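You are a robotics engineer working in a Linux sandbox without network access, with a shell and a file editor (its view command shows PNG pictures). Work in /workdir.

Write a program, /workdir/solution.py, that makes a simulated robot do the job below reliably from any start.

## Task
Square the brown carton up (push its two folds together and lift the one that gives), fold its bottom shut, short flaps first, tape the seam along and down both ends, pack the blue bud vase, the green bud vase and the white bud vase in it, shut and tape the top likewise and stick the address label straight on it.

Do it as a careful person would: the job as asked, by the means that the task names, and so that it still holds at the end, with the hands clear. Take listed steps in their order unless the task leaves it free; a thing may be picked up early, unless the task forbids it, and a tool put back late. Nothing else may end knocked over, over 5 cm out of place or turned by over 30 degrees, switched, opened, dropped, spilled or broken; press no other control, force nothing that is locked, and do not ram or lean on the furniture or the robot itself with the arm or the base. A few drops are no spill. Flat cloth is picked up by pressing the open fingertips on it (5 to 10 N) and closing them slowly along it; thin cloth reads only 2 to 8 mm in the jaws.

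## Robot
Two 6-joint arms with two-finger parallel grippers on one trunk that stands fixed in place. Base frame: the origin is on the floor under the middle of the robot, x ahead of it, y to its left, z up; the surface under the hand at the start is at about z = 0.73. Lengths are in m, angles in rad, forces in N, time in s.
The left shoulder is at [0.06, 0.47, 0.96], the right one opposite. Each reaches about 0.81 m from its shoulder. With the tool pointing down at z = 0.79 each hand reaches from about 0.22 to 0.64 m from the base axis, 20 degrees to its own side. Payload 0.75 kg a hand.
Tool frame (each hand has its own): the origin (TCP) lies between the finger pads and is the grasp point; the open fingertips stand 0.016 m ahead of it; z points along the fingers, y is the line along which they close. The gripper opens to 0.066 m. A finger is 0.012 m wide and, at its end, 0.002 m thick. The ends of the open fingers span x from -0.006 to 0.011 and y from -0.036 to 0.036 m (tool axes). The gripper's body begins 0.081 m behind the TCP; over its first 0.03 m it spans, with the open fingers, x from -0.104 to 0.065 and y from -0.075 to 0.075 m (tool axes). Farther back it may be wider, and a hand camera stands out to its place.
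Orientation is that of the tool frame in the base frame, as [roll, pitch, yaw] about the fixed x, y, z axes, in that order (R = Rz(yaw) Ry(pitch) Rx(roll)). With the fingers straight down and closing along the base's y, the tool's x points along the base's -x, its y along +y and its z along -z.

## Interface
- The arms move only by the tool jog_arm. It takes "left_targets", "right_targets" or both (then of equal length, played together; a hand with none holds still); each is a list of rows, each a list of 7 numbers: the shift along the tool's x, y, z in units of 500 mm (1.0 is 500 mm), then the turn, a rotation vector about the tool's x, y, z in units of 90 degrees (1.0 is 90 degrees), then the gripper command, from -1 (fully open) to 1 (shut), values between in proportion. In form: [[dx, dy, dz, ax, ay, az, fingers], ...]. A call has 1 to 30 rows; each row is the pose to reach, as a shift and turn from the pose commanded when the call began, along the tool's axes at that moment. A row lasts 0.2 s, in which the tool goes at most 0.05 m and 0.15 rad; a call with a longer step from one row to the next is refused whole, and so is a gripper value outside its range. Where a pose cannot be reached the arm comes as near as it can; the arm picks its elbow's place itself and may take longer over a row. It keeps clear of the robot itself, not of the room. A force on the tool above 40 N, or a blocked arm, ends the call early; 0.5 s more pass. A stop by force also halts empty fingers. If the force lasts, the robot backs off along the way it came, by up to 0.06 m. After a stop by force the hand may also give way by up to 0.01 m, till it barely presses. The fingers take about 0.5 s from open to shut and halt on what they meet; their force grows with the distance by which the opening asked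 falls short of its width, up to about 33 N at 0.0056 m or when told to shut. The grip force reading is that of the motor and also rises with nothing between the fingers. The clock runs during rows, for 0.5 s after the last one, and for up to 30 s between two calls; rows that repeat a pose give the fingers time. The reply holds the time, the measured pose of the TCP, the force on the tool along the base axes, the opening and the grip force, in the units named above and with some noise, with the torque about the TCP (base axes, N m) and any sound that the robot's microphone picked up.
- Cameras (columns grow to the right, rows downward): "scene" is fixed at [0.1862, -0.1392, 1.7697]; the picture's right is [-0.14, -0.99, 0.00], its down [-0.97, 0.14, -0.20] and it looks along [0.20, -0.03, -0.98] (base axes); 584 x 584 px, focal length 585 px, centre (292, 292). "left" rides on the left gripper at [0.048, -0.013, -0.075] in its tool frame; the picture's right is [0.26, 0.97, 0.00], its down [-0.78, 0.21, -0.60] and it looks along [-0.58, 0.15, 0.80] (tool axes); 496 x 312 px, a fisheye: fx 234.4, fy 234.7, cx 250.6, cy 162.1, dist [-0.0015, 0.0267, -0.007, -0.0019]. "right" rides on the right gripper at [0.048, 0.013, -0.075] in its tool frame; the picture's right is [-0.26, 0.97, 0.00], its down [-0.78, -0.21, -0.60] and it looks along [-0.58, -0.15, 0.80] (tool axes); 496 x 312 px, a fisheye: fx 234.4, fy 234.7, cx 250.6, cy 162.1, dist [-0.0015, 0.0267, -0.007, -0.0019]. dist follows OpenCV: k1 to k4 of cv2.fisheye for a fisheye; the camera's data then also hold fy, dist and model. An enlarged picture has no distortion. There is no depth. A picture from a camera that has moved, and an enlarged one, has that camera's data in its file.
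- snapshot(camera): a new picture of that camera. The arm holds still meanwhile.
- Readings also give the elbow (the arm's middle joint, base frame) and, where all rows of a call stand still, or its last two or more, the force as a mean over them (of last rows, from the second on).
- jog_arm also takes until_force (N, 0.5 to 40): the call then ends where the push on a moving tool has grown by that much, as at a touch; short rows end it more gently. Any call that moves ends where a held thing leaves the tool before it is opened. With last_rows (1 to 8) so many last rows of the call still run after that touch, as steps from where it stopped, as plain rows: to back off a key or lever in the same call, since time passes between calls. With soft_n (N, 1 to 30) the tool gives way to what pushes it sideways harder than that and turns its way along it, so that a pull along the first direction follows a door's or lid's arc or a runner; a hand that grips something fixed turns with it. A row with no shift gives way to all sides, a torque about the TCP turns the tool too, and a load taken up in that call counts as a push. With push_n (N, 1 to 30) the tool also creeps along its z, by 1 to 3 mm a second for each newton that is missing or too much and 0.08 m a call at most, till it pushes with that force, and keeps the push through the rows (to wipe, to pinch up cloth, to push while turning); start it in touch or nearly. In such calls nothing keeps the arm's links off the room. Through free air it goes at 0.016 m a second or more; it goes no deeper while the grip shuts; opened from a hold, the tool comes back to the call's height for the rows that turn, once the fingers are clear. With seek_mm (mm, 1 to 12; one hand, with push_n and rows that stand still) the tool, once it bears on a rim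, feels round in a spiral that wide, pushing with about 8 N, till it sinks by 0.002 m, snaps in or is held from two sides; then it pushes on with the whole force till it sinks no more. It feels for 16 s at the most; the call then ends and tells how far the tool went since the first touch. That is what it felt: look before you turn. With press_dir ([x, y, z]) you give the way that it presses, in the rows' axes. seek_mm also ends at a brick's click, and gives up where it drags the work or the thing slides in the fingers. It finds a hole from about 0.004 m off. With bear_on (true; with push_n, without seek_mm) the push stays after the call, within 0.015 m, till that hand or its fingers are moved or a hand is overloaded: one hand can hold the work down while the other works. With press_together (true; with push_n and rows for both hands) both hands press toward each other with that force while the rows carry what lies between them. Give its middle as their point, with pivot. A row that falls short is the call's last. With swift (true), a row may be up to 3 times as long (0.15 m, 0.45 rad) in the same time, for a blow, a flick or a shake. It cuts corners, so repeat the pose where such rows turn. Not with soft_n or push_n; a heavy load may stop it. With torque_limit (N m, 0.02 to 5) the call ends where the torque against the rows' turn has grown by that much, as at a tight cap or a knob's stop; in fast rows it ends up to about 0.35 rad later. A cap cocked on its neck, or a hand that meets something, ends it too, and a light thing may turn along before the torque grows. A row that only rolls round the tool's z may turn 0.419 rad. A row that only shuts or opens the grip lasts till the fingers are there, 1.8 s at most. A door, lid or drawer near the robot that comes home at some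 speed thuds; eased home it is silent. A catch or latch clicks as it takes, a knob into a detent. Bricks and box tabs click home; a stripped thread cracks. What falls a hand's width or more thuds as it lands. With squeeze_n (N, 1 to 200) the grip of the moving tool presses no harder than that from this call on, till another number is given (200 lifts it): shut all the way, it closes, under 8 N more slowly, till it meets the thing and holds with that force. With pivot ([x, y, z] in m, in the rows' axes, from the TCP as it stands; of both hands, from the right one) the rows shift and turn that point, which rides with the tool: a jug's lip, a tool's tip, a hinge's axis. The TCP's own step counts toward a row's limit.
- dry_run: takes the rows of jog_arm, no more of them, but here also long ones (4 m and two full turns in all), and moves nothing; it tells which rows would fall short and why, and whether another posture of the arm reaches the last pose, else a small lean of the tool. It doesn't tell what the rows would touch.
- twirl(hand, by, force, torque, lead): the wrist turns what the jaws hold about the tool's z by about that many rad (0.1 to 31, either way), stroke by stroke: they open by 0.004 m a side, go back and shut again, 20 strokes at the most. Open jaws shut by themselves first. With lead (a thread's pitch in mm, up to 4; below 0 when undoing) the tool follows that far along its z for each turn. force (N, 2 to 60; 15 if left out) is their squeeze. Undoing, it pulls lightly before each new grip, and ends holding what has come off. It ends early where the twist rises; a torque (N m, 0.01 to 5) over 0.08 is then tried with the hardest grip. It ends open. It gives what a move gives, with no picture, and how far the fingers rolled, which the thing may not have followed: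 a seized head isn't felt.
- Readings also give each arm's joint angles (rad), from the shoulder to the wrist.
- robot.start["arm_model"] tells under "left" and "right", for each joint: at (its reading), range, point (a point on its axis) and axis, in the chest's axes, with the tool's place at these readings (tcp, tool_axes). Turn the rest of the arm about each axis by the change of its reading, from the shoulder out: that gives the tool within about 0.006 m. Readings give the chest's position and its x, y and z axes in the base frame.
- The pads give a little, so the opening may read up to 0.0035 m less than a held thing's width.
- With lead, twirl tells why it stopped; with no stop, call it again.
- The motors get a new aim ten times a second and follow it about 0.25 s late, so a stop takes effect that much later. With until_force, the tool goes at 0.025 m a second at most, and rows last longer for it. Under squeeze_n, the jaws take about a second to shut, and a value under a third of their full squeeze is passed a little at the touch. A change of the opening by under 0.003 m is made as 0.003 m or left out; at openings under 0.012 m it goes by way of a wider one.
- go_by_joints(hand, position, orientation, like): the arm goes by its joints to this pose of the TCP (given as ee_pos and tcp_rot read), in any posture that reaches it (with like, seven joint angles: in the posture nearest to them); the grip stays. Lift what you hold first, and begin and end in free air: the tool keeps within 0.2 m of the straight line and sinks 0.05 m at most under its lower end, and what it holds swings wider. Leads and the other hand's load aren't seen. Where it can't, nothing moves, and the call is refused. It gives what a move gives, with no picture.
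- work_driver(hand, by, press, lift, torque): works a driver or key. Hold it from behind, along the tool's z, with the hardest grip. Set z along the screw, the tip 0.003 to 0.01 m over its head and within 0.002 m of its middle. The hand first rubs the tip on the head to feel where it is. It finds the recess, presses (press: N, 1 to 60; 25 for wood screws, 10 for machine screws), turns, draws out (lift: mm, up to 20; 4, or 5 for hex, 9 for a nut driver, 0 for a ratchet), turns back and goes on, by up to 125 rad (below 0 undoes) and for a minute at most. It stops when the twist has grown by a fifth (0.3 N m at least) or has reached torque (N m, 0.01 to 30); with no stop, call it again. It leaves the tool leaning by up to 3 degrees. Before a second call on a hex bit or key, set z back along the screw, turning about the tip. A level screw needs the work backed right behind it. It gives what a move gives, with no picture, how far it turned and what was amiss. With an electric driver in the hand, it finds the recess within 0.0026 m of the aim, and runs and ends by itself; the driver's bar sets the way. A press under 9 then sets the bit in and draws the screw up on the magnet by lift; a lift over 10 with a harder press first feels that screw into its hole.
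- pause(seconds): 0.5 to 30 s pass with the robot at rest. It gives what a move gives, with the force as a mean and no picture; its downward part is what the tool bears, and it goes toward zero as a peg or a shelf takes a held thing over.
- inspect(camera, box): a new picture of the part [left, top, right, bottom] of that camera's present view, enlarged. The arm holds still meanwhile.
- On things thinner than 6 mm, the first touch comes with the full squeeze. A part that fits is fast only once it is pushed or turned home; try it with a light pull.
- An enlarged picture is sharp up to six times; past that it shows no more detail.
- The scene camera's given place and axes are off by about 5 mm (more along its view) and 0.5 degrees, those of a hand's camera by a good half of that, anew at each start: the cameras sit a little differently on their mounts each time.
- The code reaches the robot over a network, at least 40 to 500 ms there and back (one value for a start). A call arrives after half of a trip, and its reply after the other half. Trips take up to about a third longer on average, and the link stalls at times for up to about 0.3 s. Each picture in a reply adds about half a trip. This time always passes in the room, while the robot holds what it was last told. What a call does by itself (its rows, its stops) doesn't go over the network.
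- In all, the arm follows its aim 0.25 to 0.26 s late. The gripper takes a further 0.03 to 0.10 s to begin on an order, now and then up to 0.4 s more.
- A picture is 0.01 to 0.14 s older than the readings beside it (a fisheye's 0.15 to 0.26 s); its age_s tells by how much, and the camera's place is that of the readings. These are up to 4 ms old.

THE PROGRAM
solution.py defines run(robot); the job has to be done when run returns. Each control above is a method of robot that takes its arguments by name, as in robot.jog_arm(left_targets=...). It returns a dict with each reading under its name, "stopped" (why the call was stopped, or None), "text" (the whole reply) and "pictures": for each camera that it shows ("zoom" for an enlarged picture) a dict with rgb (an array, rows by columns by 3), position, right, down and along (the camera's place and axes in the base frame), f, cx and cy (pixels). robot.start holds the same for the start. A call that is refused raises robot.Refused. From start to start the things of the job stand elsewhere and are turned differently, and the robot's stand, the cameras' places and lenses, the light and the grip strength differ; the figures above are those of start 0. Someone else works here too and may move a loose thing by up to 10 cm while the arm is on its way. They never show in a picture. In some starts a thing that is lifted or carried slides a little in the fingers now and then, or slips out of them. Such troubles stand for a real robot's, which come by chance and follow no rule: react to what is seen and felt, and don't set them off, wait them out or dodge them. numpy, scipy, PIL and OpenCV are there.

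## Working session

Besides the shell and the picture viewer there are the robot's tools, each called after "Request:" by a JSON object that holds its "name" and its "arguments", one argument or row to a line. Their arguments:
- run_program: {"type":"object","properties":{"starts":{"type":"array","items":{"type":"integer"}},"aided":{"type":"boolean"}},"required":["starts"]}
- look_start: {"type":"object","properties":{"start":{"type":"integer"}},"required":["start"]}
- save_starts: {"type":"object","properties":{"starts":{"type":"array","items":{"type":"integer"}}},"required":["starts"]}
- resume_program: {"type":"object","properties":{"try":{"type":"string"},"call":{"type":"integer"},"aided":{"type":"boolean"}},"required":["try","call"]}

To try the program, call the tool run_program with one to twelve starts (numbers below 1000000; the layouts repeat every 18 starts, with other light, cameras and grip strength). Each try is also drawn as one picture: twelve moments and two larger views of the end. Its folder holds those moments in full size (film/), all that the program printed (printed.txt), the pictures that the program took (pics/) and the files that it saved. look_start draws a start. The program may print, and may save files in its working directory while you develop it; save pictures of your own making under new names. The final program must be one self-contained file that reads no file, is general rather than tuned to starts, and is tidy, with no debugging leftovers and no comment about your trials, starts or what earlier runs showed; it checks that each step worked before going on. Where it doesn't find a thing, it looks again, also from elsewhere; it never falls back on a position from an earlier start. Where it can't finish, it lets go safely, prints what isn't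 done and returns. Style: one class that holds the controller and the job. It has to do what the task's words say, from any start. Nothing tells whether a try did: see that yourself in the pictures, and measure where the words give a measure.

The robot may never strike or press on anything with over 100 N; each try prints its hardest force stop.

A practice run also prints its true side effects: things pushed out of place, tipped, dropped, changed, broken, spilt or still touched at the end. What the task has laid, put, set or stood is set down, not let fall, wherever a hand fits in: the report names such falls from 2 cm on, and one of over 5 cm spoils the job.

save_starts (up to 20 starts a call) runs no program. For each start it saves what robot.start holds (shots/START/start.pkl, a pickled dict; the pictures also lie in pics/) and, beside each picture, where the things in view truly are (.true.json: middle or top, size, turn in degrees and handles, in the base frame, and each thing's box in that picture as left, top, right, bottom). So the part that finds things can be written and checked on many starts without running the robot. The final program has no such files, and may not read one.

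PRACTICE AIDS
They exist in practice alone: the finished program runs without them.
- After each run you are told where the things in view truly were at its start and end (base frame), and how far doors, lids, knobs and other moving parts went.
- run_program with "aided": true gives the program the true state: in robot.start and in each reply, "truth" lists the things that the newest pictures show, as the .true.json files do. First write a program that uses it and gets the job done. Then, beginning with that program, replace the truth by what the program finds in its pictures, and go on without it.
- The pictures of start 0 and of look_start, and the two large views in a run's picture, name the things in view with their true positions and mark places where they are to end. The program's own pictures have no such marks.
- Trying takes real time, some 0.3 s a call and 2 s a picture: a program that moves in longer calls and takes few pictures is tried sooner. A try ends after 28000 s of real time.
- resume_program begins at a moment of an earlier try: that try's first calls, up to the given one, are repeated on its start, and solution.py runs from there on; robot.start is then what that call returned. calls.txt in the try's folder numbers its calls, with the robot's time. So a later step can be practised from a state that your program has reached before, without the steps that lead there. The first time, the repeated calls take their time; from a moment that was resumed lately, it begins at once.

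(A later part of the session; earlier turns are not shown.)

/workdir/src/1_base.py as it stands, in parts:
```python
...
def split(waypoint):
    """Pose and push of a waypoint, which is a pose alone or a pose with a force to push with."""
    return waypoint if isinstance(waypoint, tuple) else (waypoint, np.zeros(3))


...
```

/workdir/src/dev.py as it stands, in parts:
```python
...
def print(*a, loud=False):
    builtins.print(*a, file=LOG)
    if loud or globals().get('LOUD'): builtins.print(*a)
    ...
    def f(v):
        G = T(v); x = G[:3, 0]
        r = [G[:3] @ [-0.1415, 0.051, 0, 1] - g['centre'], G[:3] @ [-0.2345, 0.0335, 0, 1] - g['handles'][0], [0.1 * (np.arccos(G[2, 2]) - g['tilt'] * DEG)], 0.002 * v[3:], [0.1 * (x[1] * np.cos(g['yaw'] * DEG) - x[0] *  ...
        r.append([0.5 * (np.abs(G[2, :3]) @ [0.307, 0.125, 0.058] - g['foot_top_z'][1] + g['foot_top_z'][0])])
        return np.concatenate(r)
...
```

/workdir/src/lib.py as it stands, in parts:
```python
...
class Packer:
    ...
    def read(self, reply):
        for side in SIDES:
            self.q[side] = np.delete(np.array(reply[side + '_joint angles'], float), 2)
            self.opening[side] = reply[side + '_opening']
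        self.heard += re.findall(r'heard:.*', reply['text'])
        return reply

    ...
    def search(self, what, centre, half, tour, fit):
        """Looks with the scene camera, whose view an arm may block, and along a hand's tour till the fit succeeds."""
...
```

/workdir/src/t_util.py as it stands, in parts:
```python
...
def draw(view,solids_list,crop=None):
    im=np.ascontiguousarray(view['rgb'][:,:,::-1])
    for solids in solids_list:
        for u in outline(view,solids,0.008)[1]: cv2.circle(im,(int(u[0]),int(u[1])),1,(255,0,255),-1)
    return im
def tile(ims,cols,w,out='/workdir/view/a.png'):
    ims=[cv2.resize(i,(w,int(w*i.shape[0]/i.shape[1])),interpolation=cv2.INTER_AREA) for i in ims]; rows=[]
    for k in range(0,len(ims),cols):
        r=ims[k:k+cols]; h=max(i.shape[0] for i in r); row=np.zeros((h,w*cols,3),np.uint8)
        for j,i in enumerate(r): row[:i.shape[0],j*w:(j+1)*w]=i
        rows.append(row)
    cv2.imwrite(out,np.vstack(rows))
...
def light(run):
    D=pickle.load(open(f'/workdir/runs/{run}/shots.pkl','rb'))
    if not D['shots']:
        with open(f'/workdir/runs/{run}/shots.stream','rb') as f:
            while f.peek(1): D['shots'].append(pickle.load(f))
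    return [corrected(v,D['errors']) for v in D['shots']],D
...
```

```bash
cd /workdir; grep -v "^$" src/3_vision.py
```

```text
# ---------------------------------------------------------------- pictures
def project(view, points):
    d = points - view['position']
    x, y, z = d @ view['right'], d @ view['down'], d @ view['along']
    if view.get('model') == 'fisheye':
        r = np.hypot(x, y) + 1e-12
        angle = np.arctan2(r, z)
        scale = angle * np.polyval([*view['dist'][::-1], 1], np.minimum(angle, 1.3) ** 2) / r
    else:
        scale = 1 / np.maximum(z, 1e-3)
    return np.stack([view['cx'] + view['f'] * x * scale, view['cy'] + view.get('fy', view['f']) * y * scale], axis=-1)
def moved(view, T):
    """The view with its camera carried along by the motion T."""
    axes = {name: T[:3, :3] @ view[name] for name in ('right', 'down', 'along')}
    return dict(view, position=apply(T, view['position']), **axes)
def sample(image, pixels):
    """Values of a one-channel image at these pixels; NaN outside it."""
    flat = np.asarray(pixels, np.float32).reshape(-1, 2) - 0.5
    padded = np.resize(flat, (len(flat) // 1000 + 1, 1000, 2))
    values = cv2.remap(image, padded, None, cv2.INTER_LINEAR, borderMode=cv2.BORDER_CONSTANT, borderValue=np.nan)
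    return values.ravel()[:len(flat)].reshape(np.shape(pixels)[:-1])
def colours_at(view, points):
    pixels = project(view, points)
    return np.stack([sample(view['rgb'][..., k].astype(np.float32), pixels) for k in range(3)], axis=1) + 4
def table_colour(view):
    """The colour that the bare table has in a camera, scaled to a mean of one; None where it shows too little of it."""
    colours = colours_at(view, grid(np.linspace(0.3, 0.6, 30), np.linspace(-0.7, 0.15, 70), [TABLE]))
    colours = colours[np.isfinite(colours[:, 0]) & (colours.max(axis=1) < 255) & (colours.min(axis=1) > 60)]
    if len(colours) < 100:
        return None
    colours = colours[colours[:, 2] > 0.85 * np.percentile(colours[:, 2], 95)]
    return np.median(colours / colours.mean(axis=1, keepdims=True), axis=0)
def tint_maps(rgb, white):
    """For each colour of the job, how much of it each pixel has, from 0 to 1; NaN on the dark grey robot."""
    image = (cv2.GaussianBlur(rgb.astype(np.float32), (0, 0), 0.7) + 4) / white.astype(np.float32)
    r, g, b = np.log(image).transpose(2, 0, 1)
    light = image.mean(axis=2) / np.percentile(image.mean(axis=2), 92)
    grey = (light < 0.45) & (r - b < 0.13) & (np.abs(g - r) < 0.25) & (b - g < 0.35)
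    robot = cv2.dilate(cv2.morphologyEx(grey.astype(np.uint8), cv2.MORPH_OPEN, np.ones((3, 3))), np.ones((5, 5))) > 0
    maps = {'brown': (r - b) / 0.34, 'wood': (r - b) / 0.17, 'red': (r - g - 0.45) / 0.45,
            'blue': (b - r - 0.15) / 0.5, 'green': np.minimum(g - r - 0.08, g - b + 0.15) / 0.25}
    maps = {name: np.where(robot & (name in ('brown', 'wood')), np.nan, np.clip(value, 0, 1)).astype(np.float32)
            for name, value in maps.items()}
    maps['wood'] -= np.clip((r - b - 0.24) / 0.08, 0, 1)
    plain = np.clip(1 - (np.abs(r - b + 0.1) - 0.12) / 0.22, 0, 1) * np.clip((0.25 - g + r) / 0.15, 0, 1)
    maps['white'] = (plain * np.clip((light - 0.25) / 0.2, 0, 1)).astype(np.float32)
    maps['navy'] = (np.clip((b - r - 0.1) / 0.12, 0, 1) * np.clip((0.6 - light) / 0.2, 0, 1)).astype(np.float32)
    maps['paper'] = (plain * np.clip((light - 0.15) / 0.7, 0, 1)).astype(np.float32)
    return maps
def rim(view, solid):
    """Indices of a convex solid's corners along its outline in a view."""
    rays = solid - view['position']
    axis = unit(rays.mean(axis=0))
    across = unit(np.cross(axis, view['down']))
    plane = rays @ np.array([across, np.cross(axis, across)]).T / np.maximum(rays @ axis, 1e-3)[:, None]
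    return cv2.convexHull((1000 * plane).astype(np.float32), returnPoints=False).ravel()
def outline(view, solids, spacing):
    """Spots on the joint outline of solids: weights on their corners, pixels and outward normals."""
    corners, first = np.vstack(solids), 0
    cover = np.zeros((2 * view['rgb'].shape[0], 2 * view['rgb'].shape[1]), np.uint8)
    weights, pixels, normals = [], [], []
    for solid in solids:
        ring = rim(view, solid) + first
        ends, first = np.roll(ring, -1), first + len(solid)
        lengths = norm(corners[ends] - corners[ring])
        counts = np.ceil(lengths / spacing).astype(int)
        edge = np.repeat(np.arange(len(ring)), counts)
        part = np.concatenate([(np.arange(n) + 0.5) / n for n in counts])
        spots = np.zeros((len(edge), len(corners)))
        spots[np.arange(len(edge)), ring[edge]], spots[np.arange(len(edge)), ends[edge]] = 1 - part, part
        at = project(view, spots @ corners)
        tangent = unit(project(view, spots @ corners + 0.01 * (corners[ends] - corners[ring])[edge]) - at)
        normal = tangent[:, ::-1] * [1, -1]
        normal *= np.sign(np.sum((at - at.mean(axis=0)) * normal))
        hull = cv2.convexHull(np.clip(2 * np.vstack([at, project(view, corners[ring])]), -4e3, 4e3).astype(np.int32))
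        cv2.fillConvexPoly(cover, hull, 1)
        long = lengths[edge] > min(0.005, lengths.max() / 2)
        weights, pixels, normals = weights + [spots[long]], pixels + [at[long]], normals + [normal[long]]
    weights, pixels, normals = np.vstack(weights), np.vstack(pixels), np.vstack(normals)
    cover = cover.astype(np.float32)
    bare = (sample(cover, 2 * (pixels + 1.5 * normals)) < 0.5) & (sample(cover, 2 * (pixels + 4 * normals)) < 0.5)
    return weights[bare], pixels[bare], normals[bare]
def find_edges(view, tint, solids, reach, spacing=0.008):
    """Where the tint really ends, within reach (m) of each outline spot; also how many spots are in view."""
    weights, pixels, normals = outline(view, solids, spacing)
    span = np.clip(reach * view['f'] / norm(np.vstack(solids).mean(axis=0) - view['position']), 2, 40)
    steps = np.arange(-span, span + 0.1, 0.25)
    line = pixels[:, None] + steps[None, :, None] * normals[:, None]
    image, side = view['maps'][tint], 1.5 * normals[:, None]
    drop = sample(image, line - side) - sample(image, line + side)
    seen = np.isfinite(drop[:, len(steps) // 2])
    drop = np.nan_to_num(drop)
    best = (drop * (1 - 0.4 * np.abs(steps) / span)).argmax(axis=1)
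    near = drop * (np.abs(steps - steps[best][:, None]) <= 2)
    peak = np.maximum(near - 0.6 * near.max(axis=1, keepdims=True), 0) + 1e-9
    found = pixels + (peak @ steps / peak.sum(axis=1))[:, None] * normals
    good = seen & (near.max(axis=1) > 0.3)
    return {'weights': weights[good], 'pixels': found[good], 'normals': normals[good], 'seen': int(seen.sum())}
def edge_errors(view, corners, edges):
    """How far (mm) the outline lies from the edges found."""
    points = edges['weights'] @ corners
    pixels = np.sum((project(view, points) - edges['pixels']) * edges['normals'], axis=1)
    return pixels * norm(points - view['position']) * 1000 / view['f']
def softened(errors):
    """Errors, given in units of a tolerance, so that those far beyond it count for little in a fit."""
    return np.sign(errors) * np.sqrt(np.log1p(errors ** 2))
def refine(views, tint, shape, guess, spread, reaches=(0.012, 0.006, 0.003)):
    """Fits a shape's numbers to its outline in views. Gives them, and the share and count of spots that fit."""
    guess, spread = np.asarray(guess, float), np.asarray(spread, float)
    p = guess
    for reach in reaches:
        edges = [find_edges(view, tint, shape(p), reach) for view in views]
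        def errors(numbers):
            corners = np.vstack(shape(numbers))
            return np.concatenate([edge_errors(view, corners, found) for view, found in zip(views, edges)])
        def misfit(numbers):
            return np.concatenate([250 * reach * softened(errors(numbers) / (250 * reach)),
                                   3 * (numbers - guess) / spread])
        p = least_squares(misfit, p, x_scale=spread, max_nfev=12).x
    hits = int(np.sum(np.abs(errors(p)) < 2))
    return p, hits / max(1, sum(found['seen'] for found in edges)), hits
def seek(views, tint, shape, guess, reach, turns, cell=0.004):
    """Tries a shape at every turn and place within reach of a guess (x, y, yaw, ...); gives the best and its score."""
    guess = np.asarray(guess, float)
    corners = np.vstack(shape(guess))
    height, band = corners[:, 2].mean(), max(3, round(0.02 / cell)) | 1
    half = int((1.5 * norm(corners[:, :2] - guess[:2]).max() + 0.03) / cell)
    slack = int(reach / cell)
    axis = np.arange(-half - slack, half + slack + 1) * cell
    plane = np.stack(np.broadcast_arrays(guess[0] + axis, guess[1] + axis[:, None], height), axis=-1)
    images = [np.nan_to_num(2 * sample(view['maps'][tint], project(view, plane)) - 1) for view in views]
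    best = (-np.inf, guess)
    for turn in turns:
        p = guess + turn * (np.arange(len(guess)) == 2)
        score, solids = 0, shape(p)
        for view, image in zip(views, images):
            inside = np.zeros((2 * half + 1, 2 * half + 1), np.uint8)
            for solid in solids:
                rays = solid - view['position']
                hit = view['position'] + rays * ((height - view['position'][2]) / np.minimum(rays[:, 2:], -0.02))
                cells = np.round((hit[:, :2] - guess[:2]) / cell + half).astype(np.int32)
                cv2.fillConvexPoly(inside, cv2.convexHull(cells), 1)
            kernel = np.ones((band, band))
            core, around = inside.astype(np.float32), (cv2.dilate(inside, kernel) - inside).astype(np.float32)
            core -= 0.7 * cv2.erode(inside, kernel)
            template = core / core.sum() - around / max(around.sum(), 1)
            score = score + cv2.matchTemplate(image, template, cv2.TM_CCORR) / 2
        _, top, _, spot = cv2.minMaxLoc(score / len(views))
        if top > best[0]:
            p[:2] += (np.array(spot) - slack) * cell
            best = (top, p)
    return best[1], best[0]
def changed(before, after, blocks):
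    """The share of the blocks' tops that looks different in two views."""
    square = grid(*[np.linspace(-0.7, 0.7, 6)] * 2, [1])
    points = np.vstack([apply(T, square * np.take(half, [0, -2, -1])) for T, half in blocks])
    return np.mean(norm(np.log(colours_at(before, points) / colours_at(after, points))) > 0.2)
def seen_mean(values):
    """Each row's mean over the values that were in view; NaN where under a third were."""
    seen = np.isfinite(values).sum(axis=1)
    return np.where(3 * seen >= values.shape[1], np.nansum(values, axis=1) / np.maximum(seen, 1), np.nan)
def seek_vase(views, colour, centre, reach, height, cell=0.003):
    """Tries a vase at every place within reach: glaze with the brown sleeve round it. Gives its foot or None."""
    axis = np.arange(-reach, reach + cell / 2, cell)
    feet = grid(centre[0] + axis, centre[1] + axis, [0])
    feet[:, 2] = height(feet)
    glaze = np.vstack([RING[::4] * 0.017 + 0.036 * Z, RING[2::4] * 0.01 + 0.044 * Z])
    scores = []
    for view in views:
        facing = RING[RING @ unit((view['position'] - centre) * [1, 1, 0]) > -0.2]
        sleeve = np.vstack([facing * 0.026 + 0.022 * Z, facing[::2] * 0.0265 + 0.012 * Z])
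        inner, outer, brown = (seen_mean(sample(view['maps'][tint], project(view, feet[:, None] + spots)))
                               for tint, spots in ((colour, glaze), (colour, sleeve), ('brown', sleeve)))
        scores.append((inner - outer) * (0.3 + 0.7 * brown))
    scores = np.nansum(scores, axis=0) / np.maximum(np.isfinite(scores).sum(axis=0), min(2, len(views)))
    x, y, z = feet[scores.argmax()]
    spot, share, _ = refine(views, colour, lambda p: vase_shape([*p, z], colour), [x, y], [0.01, 0.01], (0.005, 0.003))
    return np.array([*spot, z]) if scores.max() > 0.55 and share > 0.2 else None
def vase_below(view, foot):
    """Finds a vase close below a hand by its round edges: throat, lip and sleeve. Gives its foot or None."""
    edges = ((0.005, 0.0605), (0.0085, 0.07), (0.0115, 0.07), (0.0255, 0.03))
    rings = [np.vstack([RING * (radius + side) + height * Z for radius, height in edges]) for side in (-0.0008, 0.0008)]
    for cell in (0.001, 0.0002):
        feet = foot + cell * grid(range(-18, 19), range(-18, 19), [0])
        inner, outer = (np.log(colours_at(view, np.vstack(feet[:, None] + ring))) for ring in rings)
        scores = np.nan_to_num(np.minimum(norm(inner - outer), 0.4)).reshape(len(feet), -1).mean(axis=1)
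        foot = feet[scores.argmax()]
    return foot if scores.max() > 0.2 else None
```

```bash
cd /workdir/src; grep -n "SLOTS\b.*=\|NECK_OPENING.*=\|VASE_POINTS =" -A3 [0-9]_*.py | head -20; grep "TROUBLE\|Not done\|>> " ../runs/136_start4062/log.txt | cut -c1-150; python3 - <<'EOF'
from t_util import *
V,D=light('150_start4068')
W=[v for v in V if 709<=v['call']<=765]
print([(v['call'],v['camera'][0]) for v in W])
V2,_=light('136_start4062')
W2=[v for v in V2 if 670<=v['call']<=700]
print([(v['call'],v['camera'][0]) for v in W2])
tile([draw(v,[]) for v in [W[0],W[-3],W[-2],W2[0],W2[1],W2[2]]],3,480)
EOF
```

```text
5_moves.py:354:NECK_OPENING = 0.046
5_moves.py:355:VASE_POINTS = drum(0 * Z, (VASE_RADIUS, 0), (VASE_RADIUS, 0.03))[::2]
5_moves.py-356-# Where the vases go: close round the middle, so that the short flaps can be bent down past them. With each: the hand's
5_moves.py-357-# heading and pitches, for its camera to stay inside the flaps, and the side from which the vase is slid into place.
5_moves.py:358:SLOTS = [((-0.021, 0.034), 90, (80, 72, 64), (0.004, -0.007)), ((-0.021, -0.034), -90, (80, 72, 64), (0.004, 0.004)),
5_moves.py-359-         ((0.024, 0.002), -90, (89,), (0.014, 0))]
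5_moves.py-360-
5_moves.py-361-
   >> 425 ['heard: snap']
   >> 670 ['heard: thud', 'stopped in row 7 (right hand): the held thing left the tool; the commanded pose is now the measured one']
   >> 672 ['heard: thud, thud, thud, thud']
TROUBLE 9 call 672 <run_path>.Trouble: the right hand has lost its hold
TROUBLE 9 call 729 <run_path>.Trouble: a vase was not found
TROUBLE 9 call 786 <run_path>.Trouble: a vase was not found
TROUBLE 9 call 843 <run_path>.Trouble: a vase was not found
Not done: packing the green vase, packing the white vase, folding the short top flaps, shutting and taping the top, sticking the label on, laying the 
[(710, 's'), (715, 's'), (716, 's'), (719, 'l'), (722, 'l'), (728, 'l'), (734, 'l'), (737, 'l'), (742, 's'), (745, 'l'), (748, 'l'), (753, 'r'), (758, 'r'), (763, 'r'), (764, 's')]
[(673, 's'), (678, 's'), (681, 's'), (684, 'l'), (687, 'l'), (692, 'r'), (695, 'r'), (699, 'r')]
```

```bash
cd /workdir/src; python3 - <<'EOF'
from t_util import *
V,D=light('150_start4068')
W={v['call']:v for v in V}
V2,_=light('136_start4062')
W2={v['call']:v for v in V2}
tile([draw(v,[]) for v in [W[710],W[716],W2[673],W[763],W[758],W2[692]]],3,480)
EOF
```

```text
(no output)
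```

View /workdir/view/a.png

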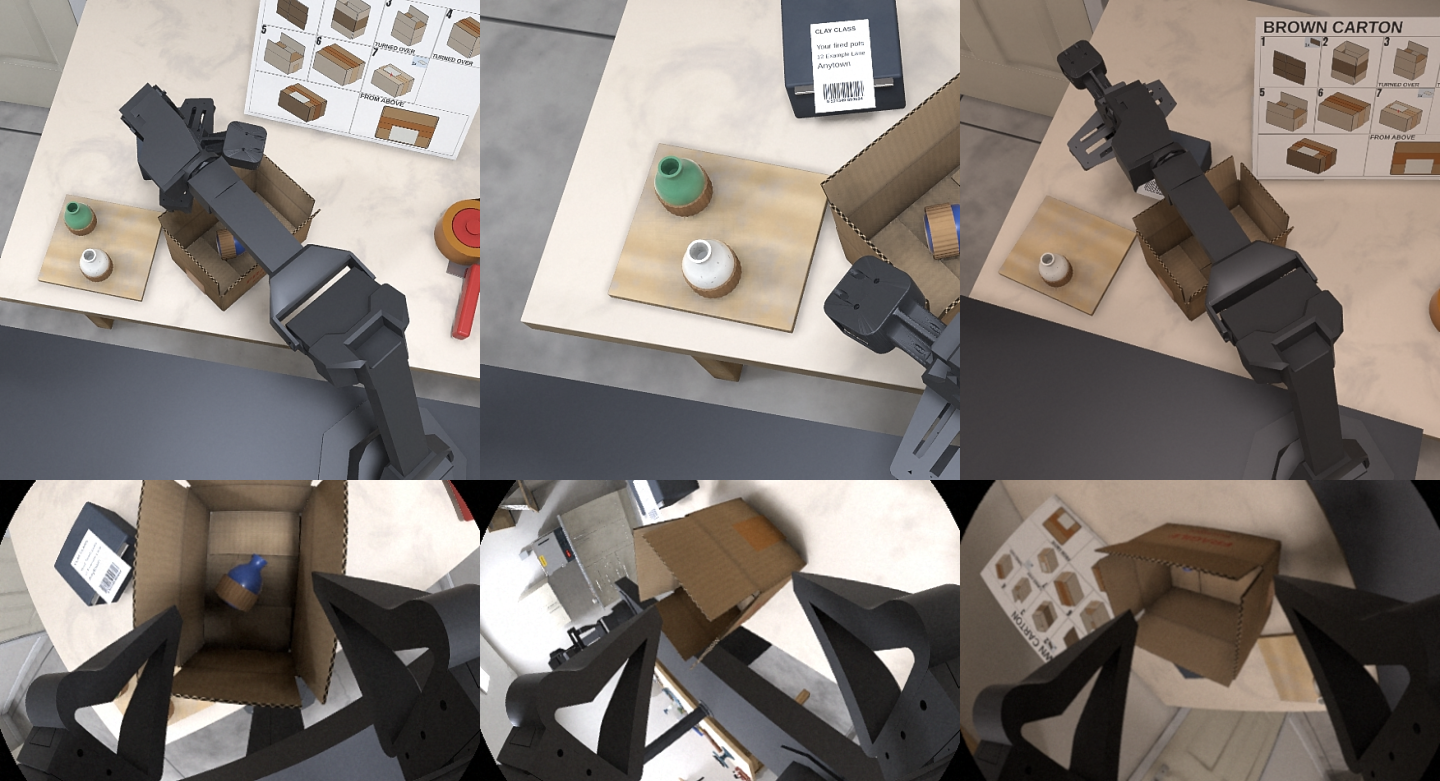

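```bash
cd /workdir; python3 - <<'EOF'
import re,glob,numpy as np
for d in sorted(glob.glob('runs/1[0-5][0-9]_start*')):
    n=int(d[5:8])
    if n not in (118,123,129,133,135,136,147,150): continue
    try: t=open(d+'/log.txt').read()
    except: continue
    big=[]; first=False
    for line in t.splitlines():
        if line.startswith('   handle'): first=True
        m=re.match(r'   slip \[([^\]]*)\] \[([^\]]*)\]',line)
        if m:
            v=np.array(m.group(1).split(),float)
            if not first and np.hypot(v[0],v[2])>2.5: big.append(np.round(v[[0,2]]).astype(int).tolist())
            first=False
    downs=[re.findall(r'e\[([^\]]*)\] F\[([^\]]*)\]',l)[1] for l in t.splitlines() if l.startswith('  down')]
    g=re.search(r'   handle \S+ (\S+)',t)
    print(d[-4:], g and g.group(1), 'LOST' if 'held thing left' in t else '', 'down', [(e.split()[2],f.split()[2]) for e,f in downs].__repr__().replace("'",''), big or '')
EOF
```

```text
4012 24.7  down [(0, -2), (2, 5)] [[2, 2]]
4013 33.1  down [(-1, -1), (0, 4), (-1, 8)] [[0, 2]]
4014 27.3  down [] 
4015 33.1  down [(1, -4), (2, 6), (0, 8)] 
4016 32.5  down [(3, -2), (4, 3), (2, 14)] [[-1, 3]]
4017 32.8  down [(1, -4), (1, 4), (0, 4)] [[1, 2]]
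4018 33.3  down [(2, 4), (1, 4), (0, 6)] [[0, 3]]
4019 33.1  down [] 
4020 33.0  down [(2, -5), (2, 6), (0, 4)] [[2, 1], [3, 0], [0, 4]]
4021 33.0  down [(0, 12), (3, 5), (1, 7)] 
4022 32.7  down [(1, -6), (1, 8), (-2, 9)] [[3, 0], [1, 4]]
4023 25.5  down [(1, 0), (2, 2), (-1, 5)] 
4024 32.4 LOST down [(1, 3), (1, 4), (-1, 11)] [[-1, 3]]
4025 None  down [] 
4026 32.7  down [] 
4027 29.0  down [(2, -5), (1, 4), (0, 5)] 
4028 31.7  down [(2, -3), (1, 3), (-1, 5)] 
4029 33.0  down [(2, -5), (3, 4), (-1, 4)] 
4042 31.2  down [(2, 2), (5, 8), (1, 5)] [[1, 3]]
4043 32.9  down [(-1, 7), (1, 6), (0, 4)] 
4044 23.9  down [(0, 4), (0, 7), (0, 11)] [[3, 1], [2, 2]]
4045 33.1 LOST down [(2, -4), (1, 5), (0, 11)] [[3, -2], [0, 3]]
4046 32.7  down [(2, -3), (0, 3), (0, 4)] 
4047 32.6  down [(-1, -6), (1, 5), (0, 4)] 
4030 32.8  down [(-1, -4), (1, 3), (-2, 5)] [[3, 3]]
4031 33.4 LOST down [(0, -1), (1, 2), (-1, 9)] 
4032 23.7  down [] 
4033 27.5  down [(0, 0), (13, 13), (1, 6)] 
4034 33.0 LOST down [(2, -5), (2, 6), (2, 12)] 
4035 24.8  down [(0, 0), (2, 3), (0, 4)] 
4036 29.3  down [(1, 6), (2, 7), (1, 10)] 
4037 32.6  down [(1, -2), (0, 4), (1, 4)] 
4038 32.7  down [(0, -5), (2, 5), (-1, 4)] 
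4039 32.5  down [(1, 13), (3, 8), (1, 12)] [[3, 5]]
4040 33.0  down [(1, -6), (0, 4), (-1, 5)] 
4041 33.4  down [(1, 3), (1, 5), (0, 9)] 
4048 20.5  down [(1, -1), (1, 5), (-1, 4)] 
4049 33.3  down [(0, 1), (2, 5), (0, 8)] 
4050 32.8  down [(0, 7), (1, 4), (0, 5)] 
4055 26.3  down [(-1, -2), (1, 3), (-1, 4)] 
4059 28.0  down [(0, -1), (0, 5), (0, 4)] 
4062 32.7 LOST down [(1, 9)] 
4052 22.0 LOST down [(2, 2), (0, 6), (0, 7)] [[-3, 3], [1, 3], [4, 6]]
4054 20.7 LOST down [(4, 15), (0, 5), (-1, 10)] [[2, 3], [-2, 6], [2, 3]]
4058 25.2 LOST down [(1, -2), (4, 6), (0, 4)] 
4060 32.2  down [(3, 11), (4, 7), (0, 9)] 
4061 33.0  down [(1, 4), (0, 6), (-2, 6)] 
4063 30.5  down [(2, -5), (0, 4), (-1, 5)] 
4064 24.9  down [(2, -5), (1, 4), (-1, 3)] 
4065 25.3  down [(2, -1), (6, 8), (2, 4)] 
4066 33.2  down [(0, 4), (2, 7), (0, 5)] 
4067 28.0  down [(3, -1), (0, 2), (0, 5)] 
4068 32.6 LOST down [(3, 8)] 
4069 25.7  down [(0, 3), (1, 4), (-1, 4)] [[3, 1]]
```

```bash
cd /workdir/src; ls; wc -l [0-9]_*.py
```

```text
1_base.py
2_models.py
3_vision.py
4_calibration.py
5_moves.py
6_control.py
7_find.py
8_stages.py
9_job.py
dev.py
e1.py
e2.py
e3.py
ed.py
layouts.pkl
legs.pkl
lib.py
main.py
mk.sh
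mock.pkl
mock.py
near.pkl
sites.pkl
t1.py
t10.py
t11.py
t12.py
t13.py
t14.py
t15.py
t16.py
t17.py
t18.py
t19.py
t2.py
t20.py
t21.py
t22.py
t23.py
t24.py
t25.py
t26.py
t27.py
t28.py
t29.py
t3.py
t30.py
t31.py
t32.py
t33.py
t34.py
t35.py
t36.py
t37.py
t38.py
t39.py
t4.py
t40.py
t41.py
t42.py
t43.py
t44.py
t45.py
t46.py
t47.py
t48.py
t49.py
t5.py
t50.py
t51.py
t52.py
t53.py
t54.py
t55.py
t56.py
t57.py
t58.py
t59.py
t6.py
t60.py
t61.py
t62.py
t63.py
t64.py
t65.py
t66.py
t67.py
t68.py
t69.py
t7.py
t70.py
t71.py
t8.py
t9.py
t_util.py
wrap.py
x
   294 1_base.py
   137 2_models.py
   226 3_vision.py
    51 4_calibration.py
   432 5_moves.py
   314 6_control.py
   238 7_find.py
   720 8_stages.py
   168 9_job.py
  2580 total
```

```bash
cd /workdir/src; cat 9_job.py
```

```text
    # ------------------------------------------------------------ the job

    def square(self):
        """Opens the flat carton into a square tube that lies on a long wall."""
        if self.retrying:
            self.measure_tube()
        if abs(self.tube[3] - np.pi / 2) > 8 * DEG:
            self.make_room()
            self.drag_flat()
            self.open_carton()
            self.find_tube()
        if abs(self.tube[3] - np.pi / 2) > 8 * DEG:
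            raise Trouble('the carton is not square')

    def stand(self):
        """Stands the tube, bottom up, where both hands can work on it."""
        self.site = plan_work(self.obstacles(['carton']), self.edge)[0]
        self.note('site', self.site, min(work_margins(self.site, self.obstacles(['carton']), self.edge)))  # dev
        if self.retrying:
            self.find_carton(False)
        if not self.stands:
            self.stand_carton()
        self.find_box()

    def spread(self, lean=-6):
        """Bends the long flaps outward unless both already lean by so many degrees."""
        self.place_box()
        if max(self.box[4 + FRONT], self.box[4 + BACK]) > lean * DEG:
            self.spread_flaps()
            self.find_box()

    def shut_short(self):
        """Folds the short flaps in and checks that they stay down."""
        self.spread(-1)
        self.fold_short_flaps()
        self.find_box()
        if min(self.box[4 + NEAR], self.box[4 + FAR]) < 76 * DEG:
            raise Trouble('a short flap stands too high')

    def shut_and_tape(self):
        """Folds the long flaps in, tapes them and checks the seam and both ends."""
        self.place_box()
        if self.retrying and self.tape_is_on():
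            return
        self.fold_long_flaps()
        self.take_gun()
        self.tape_seam()
        self.put_gun()
        self.find_box()
        if not self.tape_is_on():
            raise Trouble('the tape does not cover the seam and both ends')

    def turn(self):
        """Turns the carton onto its shut bottom, by way of its back wall."""
        if self.retrying:
            self.find_carton(True)
        if not self.upright:
            self.find_box()
            self.lay_down()
            self.find_tube()
        if not self.stands:
            self.stand_carton()
        self.find_box()

    def pack(self, colour):
        """Sets a vase into the carton and checks that it is there."""
        self.place_box()
        if not (self.retrying and self.is_packed(colour)):
            self.park()
            self.find_vases(list(self.vases))
            self.park()
            self.pack_vase(colour)
            if not self.is_packed(colour):
                raise Trouble(f'the {colour} vase was not seen in the carton')
        del self.vases[colour]
        self.blocks.pop(colour, None)

    def stick_label(self):
        """Sticks the label on a long top flap and checks that it lies straight."""
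        if self.load['left'].name == 'label':
            self.find_box()
        else:
            self.place_box()
            if not self.retrying or self.label_turn() is None:
                self.take_label()
        if self.load['left'].name == 'label':
            self.lay_label()
        self.smooth_label()
        self.find_box()
        turn = self.label_turn()
        if turn is None or turn > 5 * DEG:
            raise Trouble('the label does not lie straight on the carton')

    def return_gun(self):
        """Lays the gun back if it is not in its place, and takes the hands clear."""
        if self.gun_home is not None:
            self.take_gun()
            self.put_gun()
        self.park()

    def recover(self):
        """Takes the hands clear of the work and puts back what they hold."""
        for side in ('right', 'left'):
            now = self.goal(side)
            back = shifted(now, -0.04 * now[:3, 2] * (now[2, 2] > -0.77 and not self.load[side].name))
            for rise in (0.09, 0.05, 0.02) if now[2, 3] < 0.97 else ():
                try:
                    self.glide(0.015, **{side: [back, raised(back, rise)]})
                    break
                except Trouble:
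                    continue
        for side in SIDES:
            if self.load[side].name == 'gun':
                self.put_gun()
            elif self.load[side].name == 'hanging gun':
                self.lay_gun()
            elif self.load[side].name in COLOURS:
                self.set_vase_down(side, self.vases[self.load[side].name])
        self.park()

    def gets_clear(self):
        """Tries a few times to recover. Tells whether that worked."""
        for _ in range(4):
            with suppress(Trouble, self.robot.Refused):
                self.recover()
                return True
        return False

    def attempt(self, name, step):
        """Does a step, and again after trouble. Tells whether it got done."""
        for tries in range(4):
            self.retrying = tries > 0
            try:
                self.keep_watch()
                step()
                return True
            except Exception as trouble:
                print(f'Trouble with {name}: {trouble}.')
                if not self.gets_clear():
                    break
        if self.load['left'].name == 'label':
            with suppress(Trouble, self.robot.Refused):
                self.put_label_back()
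        return False

    def steps(self):
        return [('looking round', self.survey),
                ('squaring the carton', self.square),
                ('standing the carton', self.stand),
                ('spreading the bottom flaps', self.spread),
                ('folding the short bottom flaps', self.shut_short),
                ('shutting and taping the bottom', self.shut_and_tape),
                ('turning the carton over', self.turn),
                ('spreading the top flaps', self.spread),
                *[(f'packing the {colour} vase', partial(self.pack, colour)) for colour in COLOURS],
                ('folding the short top flaps', self.shut_short),
                ('shutting and taping the top', self.shut_and_tape),
                ('sticking the label on', self.stick_label),
                ('laying the tape gun back', self.return_gun)]

    def work(self, first=0):
        steps = self.steps()
        for k, (name, step) in list(enumerate(steps))[first:]:
            if not self.attempt(name, step):
                print('Not done: ' + ', '.join(name for name, _ in steps[k:]) + '.')
                return
        print('The carton is packed, taped and labelled.')
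```

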